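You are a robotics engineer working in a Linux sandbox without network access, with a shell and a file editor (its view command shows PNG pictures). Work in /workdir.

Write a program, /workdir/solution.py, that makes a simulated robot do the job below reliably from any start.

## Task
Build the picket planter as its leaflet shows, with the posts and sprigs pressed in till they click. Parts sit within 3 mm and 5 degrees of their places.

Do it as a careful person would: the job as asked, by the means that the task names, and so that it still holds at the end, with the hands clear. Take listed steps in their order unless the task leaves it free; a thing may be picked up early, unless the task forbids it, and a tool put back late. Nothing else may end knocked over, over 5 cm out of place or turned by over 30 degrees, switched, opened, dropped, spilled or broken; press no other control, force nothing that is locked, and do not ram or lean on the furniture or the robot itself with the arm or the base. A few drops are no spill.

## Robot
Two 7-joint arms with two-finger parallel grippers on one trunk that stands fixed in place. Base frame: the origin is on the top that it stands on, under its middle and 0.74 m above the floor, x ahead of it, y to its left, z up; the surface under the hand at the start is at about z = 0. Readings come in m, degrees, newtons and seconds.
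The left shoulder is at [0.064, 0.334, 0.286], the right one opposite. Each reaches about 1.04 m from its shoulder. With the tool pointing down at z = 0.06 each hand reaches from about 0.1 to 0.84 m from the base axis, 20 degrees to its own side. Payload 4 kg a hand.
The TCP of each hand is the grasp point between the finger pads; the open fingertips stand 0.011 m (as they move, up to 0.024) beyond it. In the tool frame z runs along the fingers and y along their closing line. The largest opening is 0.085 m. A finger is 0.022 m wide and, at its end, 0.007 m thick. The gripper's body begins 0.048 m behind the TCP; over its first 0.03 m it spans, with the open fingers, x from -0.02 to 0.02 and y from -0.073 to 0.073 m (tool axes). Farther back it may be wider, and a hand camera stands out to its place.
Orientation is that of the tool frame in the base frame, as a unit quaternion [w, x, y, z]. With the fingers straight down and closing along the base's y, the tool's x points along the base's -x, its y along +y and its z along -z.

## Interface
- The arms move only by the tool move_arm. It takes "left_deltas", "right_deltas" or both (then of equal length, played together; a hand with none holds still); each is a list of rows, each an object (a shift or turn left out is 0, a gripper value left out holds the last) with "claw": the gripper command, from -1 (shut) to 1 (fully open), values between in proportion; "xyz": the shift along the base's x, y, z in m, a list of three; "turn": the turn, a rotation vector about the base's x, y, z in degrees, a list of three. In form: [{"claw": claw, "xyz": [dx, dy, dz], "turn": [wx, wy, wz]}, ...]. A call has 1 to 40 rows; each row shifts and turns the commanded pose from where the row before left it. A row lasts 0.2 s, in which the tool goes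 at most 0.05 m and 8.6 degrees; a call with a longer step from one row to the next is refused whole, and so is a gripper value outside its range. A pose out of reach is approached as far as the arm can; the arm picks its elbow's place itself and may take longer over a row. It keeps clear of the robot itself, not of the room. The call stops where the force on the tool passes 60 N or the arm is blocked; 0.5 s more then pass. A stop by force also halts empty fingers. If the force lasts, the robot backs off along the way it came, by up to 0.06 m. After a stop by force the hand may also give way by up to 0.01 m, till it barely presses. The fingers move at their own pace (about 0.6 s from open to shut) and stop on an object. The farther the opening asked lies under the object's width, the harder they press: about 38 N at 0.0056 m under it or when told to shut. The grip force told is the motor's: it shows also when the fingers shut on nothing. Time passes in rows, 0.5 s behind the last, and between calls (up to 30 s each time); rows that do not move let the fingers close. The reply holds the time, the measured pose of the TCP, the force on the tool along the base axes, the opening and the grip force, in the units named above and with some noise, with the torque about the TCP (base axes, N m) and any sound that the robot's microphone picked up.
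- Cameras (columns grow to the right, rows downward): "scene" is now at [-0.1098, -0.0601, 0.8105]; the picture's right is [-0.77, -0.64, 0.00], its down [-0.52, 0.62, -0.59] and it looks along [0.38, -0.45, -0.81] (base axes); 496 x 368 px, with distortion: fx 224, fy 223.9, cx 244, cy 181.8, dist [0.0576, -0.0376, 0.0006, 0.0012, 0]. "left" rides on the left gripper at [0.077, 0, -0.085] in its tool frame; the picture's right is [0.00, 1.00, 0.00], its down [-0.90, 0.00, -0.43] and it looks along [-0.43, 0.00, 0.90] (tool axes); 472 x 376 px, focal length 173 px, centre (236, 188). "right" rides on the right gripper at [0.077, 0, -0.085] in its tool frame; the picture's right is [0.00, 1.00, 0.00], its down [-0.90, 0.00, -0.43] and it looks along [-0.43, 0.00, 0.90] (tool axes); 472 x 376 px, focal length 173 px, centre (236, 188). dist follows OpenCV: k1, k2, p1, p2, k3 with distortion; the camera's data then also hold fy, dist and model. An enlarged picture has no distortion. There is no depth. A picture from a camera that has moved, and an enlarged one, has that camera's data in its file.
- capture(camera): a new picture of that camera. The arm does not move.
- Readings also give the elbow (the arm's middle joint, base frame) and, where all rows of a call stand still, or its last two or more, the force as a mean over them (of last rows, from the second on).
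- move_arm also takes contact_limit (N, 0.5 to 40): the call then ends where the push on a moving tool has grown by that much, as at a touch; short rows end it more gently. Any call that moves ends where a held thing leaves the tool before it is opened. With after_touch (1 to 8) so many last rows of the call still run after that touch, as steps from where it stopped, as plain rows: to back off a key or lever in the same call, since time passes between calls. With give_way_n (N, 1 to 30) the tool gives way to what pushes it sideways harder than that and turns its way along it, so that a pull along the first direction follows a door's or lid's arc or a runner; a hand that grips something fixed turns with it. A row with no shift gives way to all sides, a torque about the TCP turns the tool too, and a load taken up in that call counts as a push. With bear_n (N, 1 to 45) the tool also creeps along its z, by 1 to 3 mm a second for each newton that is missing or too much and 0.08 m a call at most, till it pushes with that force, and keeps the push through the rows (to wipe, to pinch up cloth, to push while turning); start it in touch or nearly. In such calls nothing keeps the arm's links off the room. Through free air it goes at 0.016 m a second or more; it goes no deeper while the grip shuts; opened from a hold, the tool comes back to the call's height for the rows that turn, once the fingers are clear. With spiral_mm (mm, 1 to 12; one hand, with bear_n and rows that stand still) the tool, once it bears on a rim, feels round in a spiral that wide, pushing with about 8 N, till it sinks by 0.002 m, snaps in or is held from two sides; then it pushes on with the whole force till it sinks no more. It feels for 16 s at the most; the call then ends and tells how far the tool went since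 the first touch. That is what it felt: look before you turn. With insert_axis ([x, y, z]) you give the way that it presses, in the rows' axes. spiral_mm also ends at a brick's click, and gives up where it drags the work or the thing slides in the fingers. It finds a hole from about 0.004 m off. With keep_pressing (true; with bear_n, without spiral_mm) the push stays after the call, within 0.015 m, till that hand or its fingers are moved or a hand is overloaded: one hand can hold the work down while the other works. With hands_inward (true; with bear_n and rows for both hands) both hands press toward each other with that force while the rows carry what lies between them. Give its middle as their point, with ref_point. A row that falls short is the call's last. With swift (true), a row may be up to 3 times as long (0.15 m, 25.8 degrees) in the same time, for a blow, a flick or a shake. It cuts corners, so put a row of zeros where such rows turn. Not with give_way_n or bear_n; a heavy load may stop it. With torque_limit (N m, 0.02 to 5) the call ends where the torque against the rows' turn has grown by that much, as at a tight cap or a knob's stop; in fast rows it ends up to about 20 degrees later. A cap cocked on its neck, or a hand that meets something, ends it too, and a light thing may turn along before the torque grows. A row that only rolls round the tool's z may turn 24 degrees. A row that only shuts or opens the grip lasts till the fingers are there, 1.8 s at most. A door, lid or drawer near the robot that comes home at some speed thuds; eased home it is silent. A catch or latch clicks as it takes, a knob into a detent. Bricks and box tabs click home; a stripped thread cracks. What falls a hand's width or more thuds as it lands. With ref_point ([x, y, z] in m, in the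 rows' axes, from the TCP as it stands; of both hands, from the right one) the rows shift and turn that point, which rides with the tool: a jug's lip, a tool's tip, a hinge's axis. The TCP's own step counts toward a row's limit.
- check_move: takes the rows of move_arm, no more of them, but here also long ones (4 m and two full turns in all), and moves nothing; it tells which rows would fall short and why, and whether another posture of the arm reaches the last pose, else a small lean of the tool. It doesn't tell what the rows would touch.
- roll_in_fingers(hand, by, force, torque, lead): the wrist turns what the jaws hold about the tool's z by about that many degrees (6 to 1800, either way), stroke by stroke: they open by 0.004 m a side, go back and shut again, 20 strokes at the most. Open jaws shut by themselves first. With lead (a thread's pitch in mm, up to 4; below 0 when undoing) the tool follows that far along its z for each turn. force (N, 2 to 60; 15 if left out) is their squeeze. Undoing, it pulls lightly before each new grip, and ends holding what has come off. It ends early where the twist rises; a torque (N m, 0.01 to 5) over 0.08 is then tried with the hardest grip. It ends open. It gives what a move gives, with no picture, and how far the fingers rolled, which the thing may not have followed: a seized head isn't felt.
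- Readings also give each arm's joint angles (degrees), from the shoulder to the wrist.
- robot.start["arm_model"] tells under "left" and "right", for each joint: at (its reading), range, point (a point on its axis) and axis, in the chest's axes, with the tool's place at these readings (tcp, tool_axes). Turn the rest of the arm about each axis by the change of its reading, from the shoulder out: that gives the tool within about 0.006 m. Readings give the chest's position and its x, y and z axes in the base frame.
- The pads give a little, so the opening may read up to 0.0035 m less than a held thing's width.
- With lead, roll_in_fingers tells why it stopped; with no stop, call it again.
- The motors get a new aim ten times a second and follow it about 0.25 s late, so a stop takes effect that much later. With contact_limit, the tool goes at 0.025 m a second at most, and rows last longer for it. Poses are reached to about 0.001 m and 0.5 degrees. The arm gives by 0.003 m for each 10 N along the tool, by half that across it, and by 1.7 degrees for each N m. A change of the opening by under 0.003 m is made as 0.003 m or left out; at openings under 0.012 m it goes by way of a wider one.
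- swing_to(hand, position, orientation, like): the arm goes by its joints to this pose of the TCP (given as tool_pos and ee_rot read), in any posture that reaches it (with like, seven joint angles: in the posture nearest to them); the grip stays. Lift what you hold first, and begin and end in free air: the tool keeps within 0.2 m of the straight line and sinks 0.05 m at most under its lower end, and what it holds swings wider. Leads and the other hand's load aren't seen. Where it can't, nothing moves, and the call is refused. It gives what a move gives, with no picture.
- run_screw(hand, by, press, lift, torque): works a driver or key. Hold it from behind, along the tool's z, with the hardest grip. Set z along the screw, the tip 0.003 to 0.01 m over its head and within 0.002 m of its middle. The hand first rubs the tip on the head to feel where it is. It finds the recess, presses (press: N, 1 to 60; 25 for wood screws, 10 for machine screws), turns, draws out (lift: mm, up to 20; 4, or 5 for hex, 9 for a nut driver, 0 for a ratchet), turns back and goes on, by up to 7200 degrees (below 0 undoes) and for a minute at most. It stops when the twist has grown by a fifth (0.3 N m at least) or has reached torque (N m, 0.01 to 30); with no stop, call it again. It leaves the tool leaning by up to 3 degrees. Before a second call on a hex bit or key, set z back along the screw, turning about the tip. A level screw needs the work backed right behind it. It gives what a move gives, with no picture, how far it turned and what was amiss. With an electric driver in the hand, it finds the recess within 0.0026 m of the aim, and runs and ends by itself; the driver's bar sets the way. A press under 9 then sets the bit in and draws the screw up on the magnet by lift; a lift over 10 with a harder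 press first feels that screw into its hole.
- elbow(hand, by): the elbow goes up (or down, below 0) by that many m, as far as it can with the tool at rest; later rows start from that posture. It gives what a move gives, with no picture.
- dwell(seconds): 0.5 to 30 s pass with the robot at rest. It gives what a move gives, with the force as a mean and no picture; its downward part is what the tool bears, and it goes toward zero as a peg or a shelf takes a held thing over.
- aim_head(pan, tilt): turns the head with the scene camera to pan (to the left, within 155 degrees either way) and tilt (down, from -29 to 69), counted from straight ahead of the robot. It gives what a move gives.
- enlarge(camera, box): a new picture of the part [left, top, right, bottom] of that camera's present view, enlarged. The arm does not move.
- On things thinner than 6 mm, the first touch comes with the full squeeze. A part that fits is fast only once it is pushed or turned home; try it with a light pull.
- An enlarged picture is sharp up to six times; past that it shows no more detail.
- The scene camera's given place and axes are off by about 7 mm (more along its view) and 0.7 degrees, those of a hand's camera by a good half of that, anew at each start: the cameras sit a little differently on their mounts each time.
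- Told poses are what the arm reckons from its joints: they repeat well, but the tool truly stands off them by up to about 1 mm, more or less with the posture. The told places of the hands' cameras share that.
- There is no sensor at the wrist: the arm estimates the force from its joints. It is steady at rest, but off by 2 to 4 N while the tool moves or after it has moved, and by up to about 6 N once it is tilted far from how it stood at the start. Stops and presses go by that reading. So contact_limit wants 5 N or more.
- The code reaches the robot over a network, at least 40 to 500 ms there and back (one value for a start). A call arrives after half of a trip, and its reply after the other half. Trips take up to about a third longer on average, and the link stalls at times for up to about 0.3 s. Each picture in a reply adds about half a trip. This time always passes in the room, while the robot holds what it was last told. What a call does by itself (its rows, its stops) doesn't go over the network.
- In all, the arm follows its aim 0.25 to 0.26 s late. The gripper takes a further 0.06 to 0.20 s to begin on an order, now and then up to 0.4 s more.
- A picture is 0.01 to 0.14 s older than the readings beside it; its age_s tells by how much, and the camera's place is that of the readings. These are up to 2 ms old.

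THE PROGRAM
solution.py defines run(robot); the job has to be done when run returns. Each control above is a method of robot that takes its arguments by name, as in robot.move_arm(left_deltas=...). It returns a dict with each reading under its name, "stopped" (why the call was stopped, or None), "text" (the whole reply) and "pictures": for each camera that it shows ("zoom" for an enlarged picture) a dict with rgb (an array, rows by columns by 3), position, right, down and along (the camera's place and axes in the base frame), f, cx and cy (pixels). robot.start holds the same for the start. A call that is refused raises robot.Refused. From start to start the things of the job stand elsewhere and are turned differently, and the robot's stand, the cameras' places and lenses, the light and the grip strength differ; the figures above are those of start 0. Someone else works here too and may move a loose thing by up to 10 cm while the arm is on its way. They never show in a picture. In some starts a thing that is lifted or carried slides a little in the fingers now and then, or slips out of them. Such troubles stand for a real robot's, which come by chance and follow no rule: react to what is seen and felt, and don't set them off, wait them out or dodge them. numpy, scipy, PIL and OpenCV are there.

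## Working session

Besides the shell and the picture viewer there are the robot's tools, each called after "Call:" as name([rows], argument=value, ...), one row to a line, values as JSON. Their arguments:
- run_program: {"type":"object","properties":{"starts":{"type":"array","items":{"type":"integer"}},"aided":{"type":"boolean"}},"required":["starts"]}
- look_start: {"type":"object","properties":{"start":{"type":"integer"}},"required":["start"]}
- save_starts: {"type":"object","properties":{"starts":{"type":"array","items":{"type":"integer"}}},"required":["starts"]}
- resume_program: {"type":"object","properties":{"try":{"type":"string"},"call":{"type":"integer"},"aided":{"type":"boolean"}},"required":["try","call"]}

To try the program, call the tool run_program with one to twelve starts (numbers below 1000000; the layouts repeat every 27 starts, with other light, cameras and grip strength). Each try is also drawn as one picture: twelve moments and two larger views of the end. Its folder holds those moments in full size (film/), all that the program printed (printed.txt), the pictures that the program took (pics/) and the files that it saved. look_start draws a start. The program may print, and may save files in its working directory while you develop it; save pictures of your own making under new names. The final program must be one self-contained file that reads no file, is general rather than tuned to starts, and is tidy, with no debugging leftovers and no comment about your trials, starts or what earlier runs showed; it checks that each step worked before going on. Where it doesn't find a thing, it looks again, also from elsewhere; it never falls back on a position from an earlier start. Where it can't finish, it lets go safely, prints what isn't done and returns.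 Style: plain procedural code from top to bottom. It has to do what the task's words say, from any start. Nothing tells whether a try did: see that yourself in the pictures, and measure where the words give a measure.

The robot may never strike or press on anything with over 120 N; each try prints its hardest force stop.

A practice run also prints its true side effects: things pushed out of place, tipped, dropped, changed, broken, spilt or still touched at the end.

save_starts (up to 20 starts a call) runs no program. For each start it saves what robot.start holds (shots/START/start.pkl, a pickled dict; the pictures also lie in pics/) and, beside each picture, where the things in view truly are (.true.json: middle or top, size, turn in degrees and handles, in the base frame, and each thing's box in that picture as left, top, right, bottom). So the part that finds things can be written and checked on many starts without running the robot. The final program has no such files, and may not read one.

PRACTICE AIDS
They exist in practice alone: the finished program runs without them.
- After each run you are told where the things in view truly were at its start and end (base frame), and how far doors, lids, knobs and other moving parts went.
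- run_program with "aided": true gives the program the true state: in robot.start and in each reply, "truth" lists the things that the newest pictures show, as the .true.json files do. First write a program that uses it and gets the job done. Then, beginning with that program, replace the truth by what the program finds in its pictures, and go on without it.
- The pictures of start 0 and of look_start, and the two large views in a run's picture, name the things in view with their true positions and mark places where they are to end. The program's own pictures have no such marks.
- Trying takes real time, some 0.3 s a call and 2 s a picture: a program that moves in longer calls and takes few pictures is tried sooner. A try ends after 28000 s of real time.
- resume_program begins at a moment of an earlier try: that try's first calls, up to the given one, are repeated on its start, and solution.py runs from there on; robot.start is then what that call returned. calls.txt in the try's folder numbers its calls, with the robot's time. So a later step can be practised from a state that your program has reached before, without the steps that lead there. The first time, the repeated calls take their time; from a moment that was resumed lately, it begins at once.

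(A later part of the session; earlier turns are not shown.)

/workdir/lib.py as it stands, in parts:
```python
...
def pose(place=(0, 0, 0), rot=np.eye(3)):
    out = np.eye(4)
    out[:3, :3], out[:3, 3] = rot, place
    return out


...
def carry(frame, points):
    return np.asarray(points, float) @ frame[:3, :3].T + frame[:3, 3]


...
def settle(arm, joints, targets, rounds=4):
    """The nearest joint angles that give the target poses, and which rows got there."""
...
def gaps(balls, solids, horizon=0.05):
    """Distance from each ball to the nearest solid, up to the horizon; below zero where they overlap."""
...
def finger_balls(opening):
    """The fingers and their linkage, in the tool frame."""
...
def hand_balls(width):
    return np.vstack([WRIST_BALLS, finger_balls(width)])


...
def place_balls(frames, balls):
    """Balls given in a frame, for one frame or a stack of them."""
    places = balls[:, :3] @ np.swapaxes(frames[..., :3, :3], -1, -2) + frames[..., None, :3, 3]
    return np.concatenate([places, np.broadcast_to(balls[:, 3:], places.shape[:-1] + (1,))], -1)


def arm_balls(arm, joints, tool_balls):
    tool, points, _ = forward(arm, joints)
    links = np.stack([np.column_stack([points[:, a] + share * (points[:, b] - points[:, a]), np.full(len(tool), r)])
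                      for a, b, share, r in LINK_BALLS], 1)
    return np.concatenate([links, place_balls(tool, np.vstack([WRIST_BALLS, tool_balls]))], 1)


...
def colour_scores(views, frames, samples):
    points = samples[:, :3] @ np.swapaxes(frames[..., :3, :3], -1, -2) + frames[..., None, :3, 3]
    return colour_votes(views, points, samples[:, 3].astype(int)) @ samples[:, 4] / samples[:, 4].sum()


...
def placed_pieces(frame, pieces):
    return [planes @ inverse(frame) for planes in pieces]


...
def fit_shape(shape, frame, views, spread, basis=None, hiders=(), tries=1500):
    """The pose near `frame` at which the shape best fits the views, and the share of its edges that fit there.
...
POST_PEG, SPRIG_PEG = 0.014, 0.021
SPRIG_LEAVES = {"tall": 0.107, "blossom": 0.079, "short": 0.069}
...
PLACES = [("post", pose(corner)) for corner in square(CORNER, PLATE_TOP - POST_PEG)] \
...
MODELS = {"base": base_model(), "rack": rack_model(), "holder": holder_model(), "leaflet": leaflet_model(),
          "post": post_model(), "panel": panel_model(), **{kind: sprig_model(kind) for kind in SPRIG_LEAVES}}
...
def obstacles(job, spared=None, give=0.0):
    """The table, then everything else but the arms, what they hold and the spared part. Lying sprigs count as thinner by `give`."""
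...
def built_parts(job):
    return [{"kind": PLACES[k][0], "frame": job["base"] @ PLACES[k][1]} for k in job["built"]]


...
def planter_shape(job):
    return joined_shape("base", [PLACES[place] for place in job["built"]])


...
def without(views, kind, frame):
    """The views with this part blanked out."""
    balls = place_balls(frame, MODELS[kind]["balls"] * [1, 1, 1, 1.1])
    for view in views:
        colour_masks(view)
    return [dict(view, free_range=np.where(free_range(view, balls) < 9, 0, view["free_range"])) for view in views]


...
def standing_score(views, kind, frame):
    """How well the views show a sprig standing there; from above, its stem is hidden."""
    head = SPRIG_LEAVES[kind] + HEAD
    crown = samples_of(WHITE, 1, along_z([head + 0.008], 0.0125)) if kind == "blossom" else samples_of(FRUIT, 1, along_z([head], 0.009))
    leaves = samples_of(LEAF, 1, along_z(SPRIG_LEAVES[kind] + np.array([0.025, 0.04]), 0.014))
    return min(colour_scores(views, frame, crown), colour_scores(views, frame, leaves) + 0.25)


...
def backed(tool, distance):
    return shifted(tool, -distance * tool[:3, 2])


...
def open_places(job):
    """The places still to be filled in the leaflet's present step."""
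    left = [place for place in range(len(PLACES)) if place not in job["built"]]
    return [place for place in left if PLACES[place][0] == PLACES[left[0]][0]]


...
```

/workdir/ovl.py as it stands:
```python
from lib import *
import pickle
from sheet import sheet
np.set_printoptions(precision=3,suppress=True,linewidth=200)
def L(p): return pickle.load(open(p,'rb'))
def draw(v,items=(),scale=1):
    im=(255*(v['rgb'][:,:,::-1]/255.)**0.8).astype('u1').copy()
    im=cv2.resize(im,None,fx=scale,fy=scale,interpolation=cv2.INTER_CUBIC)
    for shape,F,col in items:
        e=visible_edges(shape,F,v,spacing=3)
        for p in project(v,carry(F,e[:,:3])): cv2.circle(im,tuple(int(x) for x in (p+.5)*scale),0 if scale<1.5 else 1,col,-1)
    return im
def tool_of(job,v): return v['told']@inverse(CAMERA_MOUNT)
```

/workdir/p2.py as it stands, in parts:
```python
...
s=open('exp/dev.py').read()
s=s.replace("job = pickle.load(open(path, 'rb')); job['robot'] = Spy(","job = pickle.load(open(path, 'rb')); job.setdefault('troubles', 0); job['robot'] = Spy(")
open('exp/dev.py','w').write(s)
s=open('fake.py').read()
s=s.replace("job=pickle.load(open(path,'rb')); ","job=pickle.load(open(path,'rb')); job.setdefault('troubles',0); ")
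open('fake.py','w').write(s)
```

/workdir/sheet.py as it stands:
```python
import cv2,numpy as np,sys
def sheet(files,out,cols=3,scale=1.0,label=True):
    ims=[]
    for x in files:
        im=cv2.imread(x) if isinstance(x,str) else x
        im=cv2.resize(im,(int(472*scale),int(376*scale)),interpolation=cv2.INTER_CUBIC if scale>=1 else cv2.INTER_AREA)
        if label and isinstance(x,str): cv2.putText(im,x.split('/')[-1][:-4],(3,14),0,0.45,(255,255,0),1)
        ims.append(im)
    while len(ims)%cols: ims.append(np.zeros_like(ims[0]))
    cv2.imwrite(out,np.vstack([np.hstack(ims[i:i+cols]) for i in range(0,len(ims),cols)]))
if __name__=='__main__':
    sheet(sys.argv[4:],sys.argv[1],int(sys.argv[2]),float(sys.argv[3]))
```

```bash
cd /workdir && cat > t_adopt.py <<'EOF'
from ovl import *
import glob,re,os,sys
from multiprocessing import Pool
def cases(pat):
  for d in sorted(glob.glob(pat)):
    lines=open(d+'/printed.txt').read().split('\n')
    for i,l in enumerate(lines):
        m=re.match(r'RECOVER #(\d+)',l)
        if not m: continue
        e=next((re.match(r'STOCK #(\d+)',l2) for l2 in lines[i+1:] if l2.startswith('STOCK')),None)
        if not e: continue
        ns=[n for n in range(int(m[1])+1,int(e[1])+1) if os.path.exists(d+'/v%d.pkl'%n)]
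        if len(ns)>=6: yield d,int(m[1]),ns[:6]
def one(c):
    d,n,ns=c; job=L(d+'/job_%d.pkl'%n); views=[L(d+'/v%d.pkl'%k) for k in ns]; out=[]
    built=list(job['built'])
    for place in built[-3:]+open_places(job):
        kind,frame=PLACES[place]; F=job['base']@frame
        j=dict(job,built=[b for b in built if b!=place]); vs=views
        if kind in SPRIG_LEAVES:
            for part in built_parts(j): vs=without(vs,part['kind'],part['frame'])
            out.append('%d%s s%.2f'%(place,'+' if place in built else '-',standing_score(vs,kind,F)))
        else:
            pl=planter_shape(j)
            f,share=fit_shape(MODELS[kind]['shape'],F,views,(2,2,8,2,2,2),hiders=placed_pieces(job['base'],pl['pieces']),tries=300)
            out.append('%d%s c%.2f e%.2f'%(place,'+' if place in built else '-',colour_scores(views,F,MODELS[kind]['samples']),share))
    return '%s %d: %s'%(d,n,' | '.join(out))
if __name__=='__main__':
  with Pool(2) as p:
    for l in p.imap(one,list(cases(sys.argv[1]))): print(l)
EOF
time python3 t_adopt.py 'runs/02[468]*'
```

```text
runs/024_start0 350: 6+ c0.94 e0.61 | 7+ c0.93 e0.49 | 8+ s0.78 | 9- s0.11 | 10- s0.24
runs/024_start0 365: 6+ c0.94 e0.51 | 7+ c0.92 e0.52 | 8+ s0.77 | 9- s0.11 | 10- s0.24
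runs/024_start0 379: 6+ c0.94 e0.54 | 7+ c0.93 e0.53 | 8+ s0.77 | 9- s0.11 | 10- s0.24
runs/024_start0 393: 6+ c0.94 e0.55 | 7+ c0.94 e0.51 | 8+ s0.77 | 9- s0.11 | 10- s0.24
runs/024_start0 407: 6+ c0.94 e0.53 | 7+ c0.94 e0.50 | 8+ s0.77 | 9- s0.05 | 10- s0.24
runs/024_start0 421: 6+ c0.94 e0.56 | 7+ c0.94 e0.52 | 8+ s0.77 | 9- s0.12 | 10- s0.24
runs/024_start0 435: 6+ c0.94 e0.52 | 7+ c0.93 e0.52 | 8+ s0.77 | 9- s0.11 | 10- s0.24
runs/024_start1 410: 7+ c0.58 e0.47 | 8+ s0.67 | 9+ s0.65 | 10- s0.12
runs/024_start1 435: 7+ c0.67 e0.49 | 8+ s0.74 | 9+ s0.66 | 10- s0.11
runs/024_start1 461: 7+ c0.67 e0.50 | 8+ s0.72 | 9+ s0.67 | 10- s0.13
runs/024_start1 482: 7+ c0.50 e0.57 | 8+ s0.76 | 9+ s0.60 | 10- s0.11
runs/024_start1 503: 7+ c0.65 e0.51 | 8+ s0.69 | 9+ s0.63 | 10- s0.10
runs/024_start1 524: 7+ c0.50 e0.55 | 8+ s0.76 | 9+ s0.66 | 10- s0.11
runs/024_start1 545: 7+ c0.49 e0.57 | 8+ s0.76 | 9+ s0.65 | 10- s0.05
runs/024_start13 292: 3+ c0.91 e0.54 | 4+ c0.93 e0.58 | 5+ c0.92 e0.58 | 6- c0.55 e0.25 | 7- c0.69 e0.34
runs/024_start13 371: 5+ c0.94 e0.58 | 6+ c0.72 e0.46 | 7+ c0.78 e0.40 | 8- s0.18
runs/024_start13 453: 6+ c0.91 e0.58 | 7+ c0.91 e0.53 | 8+ s0.45 | 9- s0.06 | 10- s0.06
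runs/024_start13 475: 6+ c0.92 e0.52 | 7+ c0.92 e0.49 | 8+ s0.43 | 9- s0.06 | 10- s0.15
runs/024_start13 497: 6+ c0.92 e0.53 | 7+ c0.93 e0.51 | 8+ s0.70 | 9- s0.06 | 10- s0.18
runs/024_start13 519: 6+ c0.92 e0.55 | 7+ c0.92 e0.45 | 8+ s0.59 | 9- s0.06 | 10- s0.05
runs/024_start13 540: 6+ c0.91 e0.58 | 7+ c0.91 e0.51 | 8+ s0.72 | 9- s0.06 | 10- s0.05
runs/024_start13 561: 6+ c0.92 e0.59 | 7+ c0.92 e0.48 | 8+ s0.57 | 9- s0.06 | 10- s0.06
runs/024_start13 580: 6+ c0.91 e0.60 | 7+ c0.91 e0.54 | 8+ s0.70 | 9- s0.06 | 10- s0.06
runs/024_start2 436: 7+ c0.75 e0.37 | 8+ s0.51 | 9+ s0.43 | 10- s0.24
runs/024_start2 462: 7+ c0.67 e0.35 | 8+ s0.51 | 9+ s0.43 | 10- s0.24
runs/024_start2 484: 7+ c0.74 e0.42 | 8+ s0.62 | 9+ s0.84 | 10- s0.13
runs/024_start2 510: 7+ c0.72 e0.41 | 8+ s0.57 | 9+ s0.38 | 10- s0.24
runs/024_start2 532: 7+ c0.63 e0.34 | 8+ s0.51 | 9+ s0.43 | 10- s0.24
runs/024_start2 558: 7+ c0.63 e0.37 | 8+ s0.51 | 9+ s0.47 | 10- s0.24
runs/024_start2 584: 7+ c0.66 e0.40 | 8+ s0.67 | 9+ s0.67 | 10- s0.18
runs/026_start0 323: 4+ c0.95 e0.56 | 5+ c0.93 e0.58 | 6+ c0.94 e0.54 | 7- c0.48 e0.26
runs/026_start0 384: 5+ c0.94 e0.58 | 6+ c0.95 e0.57 | 7+ c0.94 e0.57 | 8- s0.07
runs/026_start13 431: 6+ c0.92 e0.58 | 7+ c0.92 e0.51 | 8+ s0.43 | 9- s0.06 | 10- s0.18
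runs/026_start13 454: 6+ c0.92 e0.56 | 7+ c0.92 e0.54 | 8+ s0.70 | 9- s0.12 | 10- s0.15
runs/026_start13 527: 7+ c0.71 e0.52 | 8+ s0.70 | 9+ s0.56 | 10- s0.23
runs/026_start3 202: 1+ c0.93 e0.46 | 2+ c0.91 e0.44 | 3+ c0.93 e0.61 | 4- c0.36 e0.30 | 5- c0.20 e0.22 | 6- c0.42 e0.23 | 7- c0.79 e0.38
runs/026_start3 272: 1+ c0.92 e0.58 | 2+ c0.85 e0.52 | 3+ c0.94 e0.56 | 4- c0.38 e0.31 | 5- c0.20 e0.30 | 6- c0.67 e0.24 | 7- c0.58 e0.28
runs/026_start3 352: 1+ c0.93 e0.54 | 2+ c0.89 e0.56 | 3+ c0.94 e0.58 | 4- c0.30 e0.26 | 5- c0.18 e0.27 | 6- c0.41 e0.16 | 7- c0.44 e0.26
runs/026_start3 632: 1+ c0.93 e0.49 | 2+ c0.91 e0.47 | 3+ c0.91 e0.51 | 4- c0.33 e0.23 | 5- c0.32 e0.27 | 6- c0.57 e0.16 | 7- c0.62 e0.29
runs/026_start3 885: 1+ c0.93 e0.46 | 2+ c0.91 e0.46 | 3+ c0.94 e0.50 | 4- c0.43 e0.29 | 5- c0.45 e0.21 | 6- c0.32 e0.22 | 7- c0.47 e0.35
runs/026_start3 957: 1+ c0.89 e0.55 | 2+ c0.90 e0.44 | 3+ c0.93 e0.55 | 4- c0.37 e0.23 | 5- c0.20 e0.27 | 6- c0.73 e0.24 | 7- c0.61 e0.32
runs/026_start3 1166: 1+ c0.85 e0.56 | 2+ c0.91 e0.45 | 3+ c0.92 e0.56 | 4- c0.33 e0.28 | 5- c0.20 e0.25 | 6- c0.54 e0.22 | 7- c0.68 e0.27
runs/026_start3 1317: 1+ c0.94 e0.57 | 2+ c0.88 e0.52 | 3+ c0.92 e0.60 | 4- c0.58 e0.32 | 5- c0.13 e0.22 | 6- c0.37 e0.17 | 7- c0.67 e0.31
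runs/026_start3 1395: 1+ c0.91 e0.51 | 2+ c0.86 e0.53 | 3+ c0.92 e0.56 | 4- c0.53 e0.25 | 5- c0.15 e0.21 | 6- c0.45 e0.20 | 7- c0.78 e0.30
runs/026_start7 97: 0- c0.52 e0.11 | 1- c0.50 e0.07 | 2- c0.64 e0.10 | 3- c0.61 e0.17
runs/026_start7 635: 10+ s0.43 | 11+ s0.43 | 12+ s0.43 | 13- s0.18 | 14- s0.07
runs/026_start7 694: 11+ s0.66 | 12+ s0.70 | 13+ s0.70 | 14- s0.05
runs/028_start1 490: 9+ s0.70 | 10+ s0.59 | 11+ s0.55 | 12- s0.17 | 13- s0.05 | 14- s0.03
runs/028_start21 594: 9+ s0.13 | 10+ s0.53 | 11+ s0.72 | 12- s0.24 | 13- s0.07 | 14- s0.06
runs/028_start23 373: 7+ c0.80 e0.46 | 8+ s0.61 | 9+ s0.21 | 10- s0.23
runs/028_start23 512: 9+ s0.18 | 10+ s0.54 | 11+ s0.75 | 12- s0.13 | 13- s0.18 | 14- s0.24
runs/028_start26 332: 6+ c0.89 e0.45 | 7+ c0.92 e0.42 | 8+ s0.32 | 9- s0.13 | 10- s0.24
runs/028_start3 478: 9+ s0.38 | 10+ s0.66 | 11+ s0.57 | 12- s0.30 | 13- s0.18 | 14- s0.05
runs/028_start6 233: 1+ c0.94 e0.60 | 2+ c0.93 e0.40 | 3+ c0.93 e0.37 | 4- c0.94 e0.51 | 5- c0.47 e0.18 | 6- c0.27 e0.25 | 7- c0.25 e0.20
runs/028_start6 319: 2+ c0.91 e0.47 | 3+ c0.94 e0.38 | 5+ c0.92 e0.52 | 4- c0.94 e0.54 | 6- c0.25 e0.20 | 7- c0.41 e0.19
runs/028_start6 380: 2+ c0.91 e0.43 | 3+ c0.90 e0.37 | 5+ c0.92 e0.54 | 4- c0.92 e0.51 | 6- c0.95 e0.54 | 7- c0.62 e0.23
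runs/028_start6 435: 3+ c0.93 e0.39 | 5+ c0.90 e0.46 | 7+ c0.91 e0.46 | 4- c0.94 e0.52 | 6- c0.93 e0.52
runs/028_start6 464: 3+ c0.94 e0.36 | 5+ c0.91 e0.53 | 7+ c0.93 e0.52 | 4- c0.93 e0.48 | 6- c0.94 e0.57
runs/028_start6 489: 3+ c0.91 e0.35 | 5+ c0.93 e0.51 | 7+ c0.94 e0.51 | 4- c0.93 e0.46 | 6- c0.95 e0.59
runs/028_start6 514: 3+ c0.93 e0.33 | 5+ c0.95 e0.54 | 7+ c0.92 e0.53 | 4- c0.94 e0.51 | 6- c0.95 e0.52
runs/028_start6 538: 3+ c0.92 e0.37 | 5+ c0.94 e0.47 | 7+ c0.93 e0.43 | 4- c0.94 e0.51 | 6- c0.95 e0.57
runs/028_start6 562: 3+ c0.93 e0.36 | 5+ c0.94 e0.51 | 7+ c0.92 e0.51 | 4- c0.94 e0.49 | 6- c0.95 e0.56
runs/028_start6 586: 3+ c0.90 e0.41 | 5+ c0.93 e0.52 | 7+ c0.94 e0.55 | 4- c0.92 e0.48 | 6- c0.95 e0.57
runs/028_start6 610: 3+ c0.90 e0.37 | 5+ c0.94 e0.50 | 7+ c0.92 e0.51 | 4- c0.94 e0.52 | 6- c0.94 e0.55
runs/028_start6 637: 3+ c0.93 e0.35 | 5+ c0.93 e0.47 | 7+ c0.92 e0.51 | 4- c0.94 e0.53 | 6- c0.94 e0.55
real	1m11.966s
user	2m20.586s
sys	0m1.080s
```

```bash
cd /workdir && cat t_sv.py | head -60; ls runs | tr '\n' ' '; ls *.py | tr '\n' ' '; ls exp | tr '\n' ' '; du -sh runs; df -h . | tail -1
```

```text
from fake import *
from ovl import L,draw,sheet
from t_refit import err
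import re,glob,sys,time,os
def surveys(pat):
    for d in sorted(glob.glob(pat)):
        txt=open(d+'/printed.txt').read()
        for m in re.finditer(r'RECOVER #(\d+).*?STOCK #(\d+)',txt,re.S):
            a,b=int(m[1]),int(m[2]); vs=[L(d+'/v%d.pkl'%n) for n in range(a+1,b+1) if os.path.exists(d+'/v%d.pkl'%n)]
            yield d,a,load(d+'/job_%d.pkl'%a),vs
for d,a,job,views in surveys(sys.argv[1]):
    t=time.time(); hand=holding_hand(job)
    if hand and has_lost(job,hand): job['held'][hand]=None
    if len(sys.argv)>2: job['loose']=[p for p in job['loose'] if 'slot' in p]
    ok=take_stock(job,views); T={'truth':[t for v in views for t in v['truth']]}
    print(d[5:],a,ok,' | '.join('%s %s'%(p['kind'][:2],err(p,T)) for p in job['loose'] if p['kind'] in SPRIG_LEAVES),'t%.0f'%(time.time()-t),flush=True)
002_start1 004_start0 005_start0 006_start0 007_start0 008_start0 009_start0 010_start0 011_start0 011_start13 012_start0 013_start0 013_start1 013_start2 013_start3 014_start13 014_start19 014_start21 014_start23 014_start26 014_start6 014_start7 014_start9 015_start0 016_start0 017_start0 018_start0 019_start0 020_start0 021_start23 022_start0 022_start13 023_start0 023_start13 024_start0 024_start1 024_start13 024_start2 025_start1 025_start2 026_start0 026_start13 026_start3 026_start7 027_start7 028_start1 028_start19 028_start21 028_start23 028_start26 028_start3 028_start4 028_start6 ed.py fake.py fk0.py lay.py lib.py mont.py ortho0.py ovl.py p1.py p2.py p3.py p4.py p5.py rep.py shapes_p.py sheet.py show.py solution.py t_adopt.py t_b2.py t_b3.py t_base.py t_bell.py t_cal.py t_col.py t_col2.py t_dim.py t_dim2.py t_dim3.py t_find.py t_grip.py t_kin.py t_none.py t_o.py t_peg.py t_peg2.py t_plan.py t_rack.py t_ref.py t_refit.py t_room.py t_s2.py t_seat.py t_seat2.py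 t_seq.py t_shape.py t_sprig.py t_sv.py t_sw.py t_tight.py t_v.py base.py dev.py e1.py e10.py e11.py e12.py e13.py e2.py e25.py e3.py e30.py e4.py e5.py e6.py e7.py e8.py e9.py patch.py 2.6G	runs
/dev/vda        252G  4.2G   78G   6% /
```

```bash
cd /workdir && cat > t_stand.py <<'EOF'
from ovl import *
import glob,re,os,sys
def firsts(pat):
  for d in sorted(glob.glob(pat)):
    txt=open(d+'/printed.txt').read()
    m=re.search(r'STOCK #(\d+)',txt)
    if not m or not os.path.exists(d+'/job_%s.pkl'%m[1]): continue
    ns=sorted(n for n in range(1,int(m[1])+1) if os.path.exists(d+'/v%d.pkl'%n))
    job=L(d+'/job_%s.pkl'%m[1]); views=[L(d+'/v%d.pkl'%k) for k in ns[:6]]
    for v in views: v['frame']=v['told']@job['mount_error'][v['camera']]
    yield d,job,views
if __name__=='__main__':
 for d,job,views in firsts(sys.argv[1]):
    T=[t for v in views for t in v['truth'] if 'sprig' in t['name'] and t['tilt']<20]
    out=[]
    for hole in carry(job['holder'],MODELS['holder']['samples'][:7,:3]):
        tr={t['name'] for t in T if np.linalg.norm((np.array(t['centre'])-hole)[:2])<0.015}
        F=pose(hole-SPRIG_PEG*Z)
        out.append('%s %s'%(next(iter(tr))[:5] if tr else '-','/'.join('%.2f'%standing_score(views,k,F) for k in ('tall','blossom','short'))))
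    print(d[5:],' | '.join(out))
EOF
python3 t_stand.py 'runs/02[4-8]*'; ls runs/014_start9 | head -30
```

```text
024_start0 - 0.04/0.04/0.04 | - 0.04/0.15/0.04 | - 0.04/0.04/0.04 | - 0.07/0.25/0.04 | - 0.05/0.04/0.04 | - 0.15/0.04/0.04 | - 0.04/0.04/0.04
024_start1 - 0.04/0.04/0.04 | - 0.04/0.26/0.04 | - 0.04/0.04/0.04 | bloss 0.04/0.77/0.03 | - 0.05/0.05/0.04 | - 0.03/0.03/0.03 | - 0.04/0.04/0.04
024_start13 - 0.04/0.04/0.04 | - 0.03/0.06/0.02 | - 0.06/0.06/0.04 | - 0.04/0.03/0.03 | - 0.04/0.04/0.04 | - 0.04/0.04/0.03 | - 0.05/0.05/0.04
024_start2 - 0.04/0.04/0.04 | - 0.07/0.03/0.02 | - 0.05/0.05/0.04 | - 0.10/0.03/0.03 | - 0.04/0.04/0.04 | - 0.04/0.04/0.14 | - 0.04/0.04/0.04
026_start0 - 0.04/0.04/0.04 | - 0.04/0.15/0.04 | - 0.04/0.04/0.04 | - 0.07/0.25/0.04 | - 0.05/0.04/0.04 | - 0.15/0.04/0.04 | - 0.04/0.04/0.04
026_start13 - 0.04/0.04/0.04 | - 0.03/0.04/0.02 | - 0.06/0.06/0.04 | - 0.04/0.03/0.03 | - 0.04/0.04/0.04 | - 0.04/0.04/0.03 | - 0.05/0.05/0.04
026_start3 - 0.04/0.04/0.04 | - 0.07/0.27/0.04 | - 0.07/0.05/0.04 | - 0.04/0.15/0.04 | - 0.04/0.04/0.04 | - 0.05/0.05/0.04 | - 0.04/0.04/0.04
026_start7 - 0.04/0.04/0.04 | - 0.03/0.20/0.03 | - 0.05/0.04/0.03 | - 0.04/0.04/0.04 | - 0.04/0.04/0.04 | - 0.04/0.04/0.04 | - 0.05/0.04/0.04
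028_start1 - 0.04/0.04/0.04 | - 0.04/0.26/0.04 | - 0.04/0.04/0.04 | bloss 0.04/0.70/0.03 | - 0.05/0.05/0.04 | - 0.03/0.03/0.03 | - 0.04/0.04/0.04
028_start19 - 0.04/0.04/0.04 | - 0.04/0.04/0.04 | - 0.04/0.04/0.04 | - 0.05/0.19/0.03 | - 0.04/0.04/0.03 | tall  0.80/0.04/0.37 | - 0.04/0.04/0.04
028_start21 - 0.04/0.04/0.04 | - 0.07/0.16/0.03 | - 0.04/0.05/0.04 | - 0.04/0.03/0.03 | - 0.04/0.04/0.04 | - 0.04/0.04/0.04 | - 0.04/0.04/0.04
028_start23 - 0.04/0.04/0.04 | - 0.07/0.20/0.02 | short 0.46/0.06/0.75 | bloss 0.04/0.65/0.03 | - 0.04/0.04/0.04 | - 0.04/0.04/0.04 | - 0.04/0.04/0.04
028_start26 - 0.04/0.04/0.04 | - 0.07/0.12/0.02 | - 0.05/0.05/0.04 | - 0.03/0.03/0.03 | - 0.04/0.04/0.04 | - 0.04/0.04/0.04 | - 0.04/0.04/0.04
028_start3 - 0.04/0.04/0.04 | - 0.07/0.27/0.04 | - 0.05/0.05/0.04 | - 0.04/0.15/0.04 | - 0.04/0.04/0.04 | - 0.05/0.05/0.04 | - 0.04/0.04/0.04
028_start4 - 0.11/0.04/0.04 | - 0.04/0.04/0.04 | - 0.04/0.04/0.04 | - 0.05/0.04/0.04 | - 0.07/0.05/0.04 | - 0.04/0.04/0.04 | - 0.04/0.04/0.04
028_start6 - 0.04/0.04/0.04 | - 0.05/0.28/0.04 | - 0.03/0.03/0.03 | - 0.07/0.28/0.04 | - 0.04/0.04/0.04 | - 0.07/0.05/0.04 | - 0.04/0.04/0.04
calls.txt
film
film.png
pics
printed.txt
solution.py
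views.pkl
```

```bash
cd /workdir && cat > t_met.py <<'EOF'
from ovl import *
for d,n in (('028_start1',490),('028_start26',332)):
    job=L('runs/%s/job_%d.pkl'%(d,n)); tool=job['failed'][-1]; print(d,'edge',job['edge'],tool[:3,3],tool[:3,:3].T.round(2).tolist())
    hb=hand_balls(0.045); b=place_balls(tool,hb); S=obstacles(job)
    for name,s in (('table',S[:1]),('wall',S[1:2]),('rest',S[2:])):
        g=gaps(b,s); k=g.argsort()[:3]; print('  ',name,(1000*g[k]).round(1),hb[k].round(3).tolist())
    J=np.array(job['readings']['right_joint angles']); J=settle(job['arms']['right'],[J],tool,8)[0]
    ab=arm_balls(job['arms']['right'],J,finger_balls(0.045))[0]; g=gaps(ab,S[1:2]); print('  arm-wall',(1000*g[:20]).round(0), J.round(0))
EOF
python3 t_met.py; grep -n -B8 -A3 "met something" runs/028_start1/printed.txt runs/028_start26/printed.txt | cut -c1-260; sed -n 488,490p runs/028_start1/calls.txt | cut -c1-600
```

```text
028_start1 edge -0.8339999999999999 [ 0.284 -0.787  0.03 ] [[0.59, 0.18, 0.79], [-0.02, -0.97, 0.23], [0.81, -0.15, -0.57]]
   table [ 4.7  8.  10.7] [[-0.008, -0.026, 0.018, 0.004], [-0.005, -0.029, 0.009, 0.007], [0.0, -0.026, 0.018, 0.004]]
   wall [1.4 2.9 3.6] [[-0.006, 0.06, -0.077, 0.009], [-0.006, 0.057, -0.062, 0.009], [0.006, 0.06, -0.077, 0.009]]
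   rest [6.3 6.7 6.7] [[-0.006, -0.052, -0.045, 0.009], [0.005, 0.029, 0.009, 0.007], [0.005, -0.029, 0.009, 0.007]]
  arm-wall [50. 50. 50. 50. 50. 50. 50. 50. 50. 50. 44. 45. 47. 41. 36. 31. 39. 50. 50. 35.] [[-128.   75.  -53.  111.  -24.   11.  135.]]
028_start26 edge -0.6839999999999999 [ 0.046 -0.653  0.035] [[0.61, 0.49, 0.62], [0.06, -0.81, 0.59], [0.79, -0.32, -0.52]]
   table [2.5 3.9 7.3] [[-0.008, -0.026, 0.018, 0.004], [-0.005, -0.029, 0.009, 0.007], [0.0, -0.026, 0.018, 0.004]]
   wall [1.5 3.3 5.3] [[-0.006, 0.048, -0.03, 0.009], [-0.006, 0.052, -0.045, 0.009], [-0.006, 0.057, -0.062, 0.009]]
   rest [5.5 6.1 6.3] [[0.008, -0.026, 0.018, 0.004], [0.0, -0.026, 0.018, 0.004], [0.005, -0.029, 0.009, 0.007]]
  arm-wall [50. 50. 50. 50. 50. 50. 50. 50. 50. 50. 50. 50. 50. 50. 44. 32. 50. 50. 50. 25.] [[-141.   58.   -3.  125.  117.  -55.   45.]]
runs/028_start1/printed.txt-157-   creep [-0.2 -0.4 -0.6] [ 0.06  0.09 -0.  ]
runs/028_start1/printed.txt-158-   creep [ 0.6  0.2 -0. ] [ 0.12 -0.   -0.12]
runs/028_start1/printed.txt-159-   #465 move_arm t=1183 stopped=stopped in row 18 (right hand): touch snap
runs/028_start1/printed.txt-160-PICK #468 t=1187 real=1787 short Rt-36/45 cost 1.3 give 0.000 [ 441.8 -793.    22.8] [115.5  88.2 -62.9]
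runs/028_start1/printed.txt-161-  refit #473 short [ 442.3 -793.2   22.6] [114.6  88.2 -63.6] 0.82 err [-0.1 -0.7 -1.3] tilt 91/89
runs/028_start1/printed.txt-162-  refit #487 short [ 442.1 -792.    24.8] [ 79.7  88.4 -99.2] 0.75 err [-0.4 -0.5 -0.6] tilt 91/90
runs/028_start1/printed.txt-163-  one view 0.73
runs/028_start1/printed.txt-164-   #489 move_arm t=1257 stopped=stopped in row 11 (right hand): touch 
runs/028_start1/printed.txt:165:Trouble: the fingers met something on their way to the part.
runs/028_start1/printed.txt-166-RECOVER #490 t=1259 real=1859 left [0.3228, 0.3283, 0.665] op 0.0229 gf 0 F [1.5, 1.7, 1.9] M [-0.14, 0.34, 0.13] right [0.2273, -0.7766, 0.0707] op 0.0455 gf 0 F [3.5, -1.7, 3.4] M [0.32, 0.73, 0.15]
runs/028_start1/printed.txt-167-STOCK #503 t=1289 real=1921 base [ 231.  -479.7    0. ] [90.2  0.   0. ] rack [ 256.3 -285.6    0. ] [5. 0. 0.] holder [ 266.5 -660.2    0. ] [0. 0. 0.] edge -0.834 missing []
runs/028_start1/printed.txt-168-      short [ 440.3 -786.1   40.7] [ -1.9  80.3 176.1]
--
runs/028_start26/printed.txt-123-   creep [-0.4  0.4  0.5] [-0.21  0.14 -0.  ]
runs/028_start26/printed.txt-124-   #310 move_arm t=669 stopped=stopped in row 19 (left hand): touch snap
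runs/028_start26/printed.txt-125-PICK #313 t=672 real=1064 blossom Rt-36/43 cost 2.2 give 0.000 [ 212.4 -630.4    5.1] [-168.2   77.3    3. ]
runs/028_start26/printed.txt-126-  refit #321 blossom [ 213.4 -632.1    0.5] [-102.4   59.5   66.4] 0.55 err [-0.6 -1.6 -0.7] tilt 82/78
runs/028_start26/printed.txt-127-   #324 OFF right [ 49.  13.  66. 136.  76. -14.  90.] [-17.  -1.   4. 133. 113. -36. 107.] [ -2.  -1.  18. 133. 114. -36. 106.]
runs/028_start26/printed.txt-128-  refit #329 blossom [ 213.4 -628.6    7.2] [-94.9  60.2  73.1] 0.56 err [-1.  -0.7  1.1] tilt 82/82
runs/028_start26/printed.txt-129-  one view 0.71
runs/028_start26/printed.txt-130-   #331 move_arm t=728 stopped=stopped in row 12 (right hand): touch 
runs/028_start26/printed.txt:131:Trouble: the fingers met something on their way to the part.
runs/028_start26/printed.txt-132-RECOVER #332 t=729 real=1120 left [0.3226, 0.3291, 0.6645] op 0.0415 gf 0 F [0.4, -0.8, 0.0] M [-0.2, 0.01, -0.08] right [-0.0093, -0.6301, 0.0722] op 0.0428 gf 0 F [-0.6, -1.6, -1.0] M [0.2, -0.25, 0.15]
runs/028_start26/printed.txt-133-   #339 OFF right [-152.    7.   61.   63.  154.  100.  -35.] [-125.   -2.   -1.   71.  121.   80.  -22.] [-110.   -2.   13.   71.  122.   80.  -22.]
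runs/028_start26/printed.txt-134-STOCK #358 t=796 real=1206 base [ 275.7 -317.9    0. ] [95.7  0.   0. ] rack [ 296.5 -108.6    0. ] [-7.5  0.   0. ] holder [ 315.3 -510.2    0. ] [-0.1  0.   0. ] edge -0.684 missing []
488 1257.1 s move_arm
489 1259.4 s move_arm
490 1263.1 s swing_to
```

```bash
cd /workdir && cat > t_met2.py <<'EOF'
from ovl import *
import re,glob
for d in sorted(glob.glob('runs/02[468]*')):
    txt=open(d+'/printed.txt').read()
    for m in re.finditer(r'PICK #(\d+) \S+ \S+ (\w+) (\S+/(\d+))(.*?)(?=PICK|\Z)',txt,re.S):
        r=re.findall(r'refit #(\d+).*\n  one view',m[5])
        if not r: continue
        import os
        js=sorted(int(p.split('_')[-1][:-4]) for p in glob.glob(d+'/job_*.pkl')); job=L(d+'/job_%d.pkl'%max(j for j in js if j<=int(m[1])))
        v=L(d+'/v%s.pkl'%r[-1]); tool=backed(tool_of(job,v),-0.07)
        b=place_balls(tool,hand_balls(int(m[4])/1000)); S=obstacles(job); g=gaps(b,S[1:2]); t=gaps(b,S[:1])
        if g.min()<0.014 or 'met something' in m[5]: print(d,m[1],m[2],m[3],'edge %.3f wall %.1f table %.1f'%(job['edge'],1000*g.min(),1000*t.min()),g.argmin(),'MET' if 'met something' in m[5] else '')
EOF
python3 t_met2.py; grep -h "edge" runs/028_start*/printed.txt | sed 's/.*edge/edge/' | sort | uniq -c
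```

```text
runs/024_start2 332 tall Rt-48/45 edge -0.883 wall 4.5 table 3.8 32 
runs/024_start2 371 blossom Rt-24/43 edge -0.883 wall 6.6 table 7.2 32 
runs/026_start13 518 blossom Ll75/26 edge -0.433 wall 6.3 table 1.9 58 
runs/026_start13 546 blossom Ll-75/26 edge -0.433 wall 10.0 table 1.7 29 
runs/026_start13 679 short Rl75/26 edge -0.433 wall 13.0 table 17.2 32 
runs/026_start13 723 short Rl90/26 edge -0.433 wall 13.7 table 7.1 32 
runs/026_start7 500 blossom Rt-48/43 edge -0.485 wall 13.0 table 10.0 61 
runs/026_start7 623 short Rt-48/45 edge -0.485 wall 6.6 table 13.4 61 MET
runs/028_start1 468 short Rt-36/45 edge -0.834 wall 2.9 table 6.1 32 MET
runs/028_start19 671 short Rl-90/26 edge -0.737 wall 10.2 table 13.4 61 
runs/028_start21 532 short Rt-120/45 edge -0.686 wall 13.3 table 15.5 29 
runs/028_start26 313 blossom Rt-36/43 edge -0.684 wall 4.8 table 6.4 29 MET
runs/028_start4 422 blossom Rt120/37 edge -0.733 wall 9.7 table 24.6 41 
     20 edge -0.484 missing ['panel', 'panel']
      4 edge -0.484 missing ['panel']
      1 edge -0.484 missing []
      1 edge -0.684 missing ['blossom']
      5 edge -0.684 missing []
      4 edge -0.686 missing []
      1 edge -0.733 missing []
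      1 edge -0.737 missing []
      2 edge -0.834 missing []
      1 edges': 5, 'fit_shape': 356, 'fit_part': 90, 'first_survey': 161, 'place_options': 37, 'choose_pick': 98, 'refit': 22, 'fit_share': 2, 'pick_up': 551, 'next_step': 2702, 'aim_part': 280, 'creep': 189, 'feel_for_hole': 104, 'set_in': 1502, 'plan_pass': 4, 'pass_over': 521, 'is_seated': 6}
      1 edges': 5, 'fit_shape': 361, 'fit_part': 78, 'first_survey': 170, 'place_options': 32, 'choose_pick': 66, 'refit': 19, 'fit_share': 2, 'pick_up': 620, 'next_step': 2662, 'aim_part': 273, 'creep': 148, 'set_in': 1486, 'feel_for_hole': 47, 'is_seated': 10, 'press_from_above': 33, 'lay_down': 29, 'plan_pass': 3, 'pass_over': 441, 'take_stock': 26, 'recover': 272}
      1 edges': 5, 'fit_shape': 375, 'fit_part': 70, 'first_survey': 172, 'place_options': 26, 'choose_pick': 85, 'refit': 20, 'fit_share': 2, 'pick_up': 631, 'next_step': 2461, 'aim_part': 304, 'creep': 150, 'set_in': 1436, 'is_seated': 9, 'plan_pass': 2, 'pass_over': 305, 'take_stock': 31, 'recover': 61}
      1 edges': 5, 'fit_shape': 400, 'fit_part': 87, 'first_survey': 172, 'place_options': 30, 'choose_pick': 62, 'refit': 23, 'fit_share': 2, 'pick_up': 495, 'next_step': 2106, 'aim_part': 273, 'creep': 125, 'feel_for_hole': 58, 'set_in': 1365, 'is_seated': 7, 'press_from_above': 18, 'plan_pass': 1, 'pass_over': 165, 'take_stock': 21, 'recover': 260}
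      1 edges': 5, 'fit_shape': 432, 'fit_part': 90, 'first_survey': 169, 'place_options': 37, 'choose_pick': 85, 'refit': 23, 'fit_share': 2, 'pick_up': 520, 'next_step': 2287, 'aim_part': 324, 'creep': 167, 'feel_for_hole': 78, 'set_in': 1384, 'is_seated': 7, 'plan_pass': 2, 'pass_over': 280, 'take_stock': 29, 'recover': 86}
      1 edges': 5, 'fit_shape': 469, 'fit_part': 90, 'first_survey': 117, 'place_options': 34, 'choose_pick': 82, 'refit': 19, 'fit_share': 2, 'pick_up': 525, 'next_step': 2240, 'aim_part': 318, 'creep': 144, 'set_in': 1374, 'feel_for_hole': 44, 'is_seated': 8, 'press_from_above': 26, 'plan_pass': 2, 'pass_over': 240, 'take_stock': 99, 'recover': 284}
      1 edges': 6, 'fit_shape': 354, 'fit_part': 67, 'first_survey': 163, 'place_options': 28, 'choose_pick': 80, 'refit': 24, 'fit_share': 2, 'pick_up': 673, 'next_step': 2610, 'lay_down': 102, 'aim_part': 299, 'creep': 154, 'set_in': 1408, 'feel_for_hole': 9, 'is_seated': 8, 'plan_pass': 2, 'pass_over': 329}
      1 edges': 8, 'fit_shape': 836, 'fit_part': 487, 'first_survey': 186, 'place_options': 23, 'choose_pick': 19, 'refit': 2, 'fit_share': 1, 'pick_up': 333, 'next_step': 933, 'aim_part': 68, 'creep': 43, 'feel_for_hole': 51, 'set_in': 577, 'is_seated': 17, 'press_from_above': 60, 'take_stock': 892, 'recover': 2101}
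```

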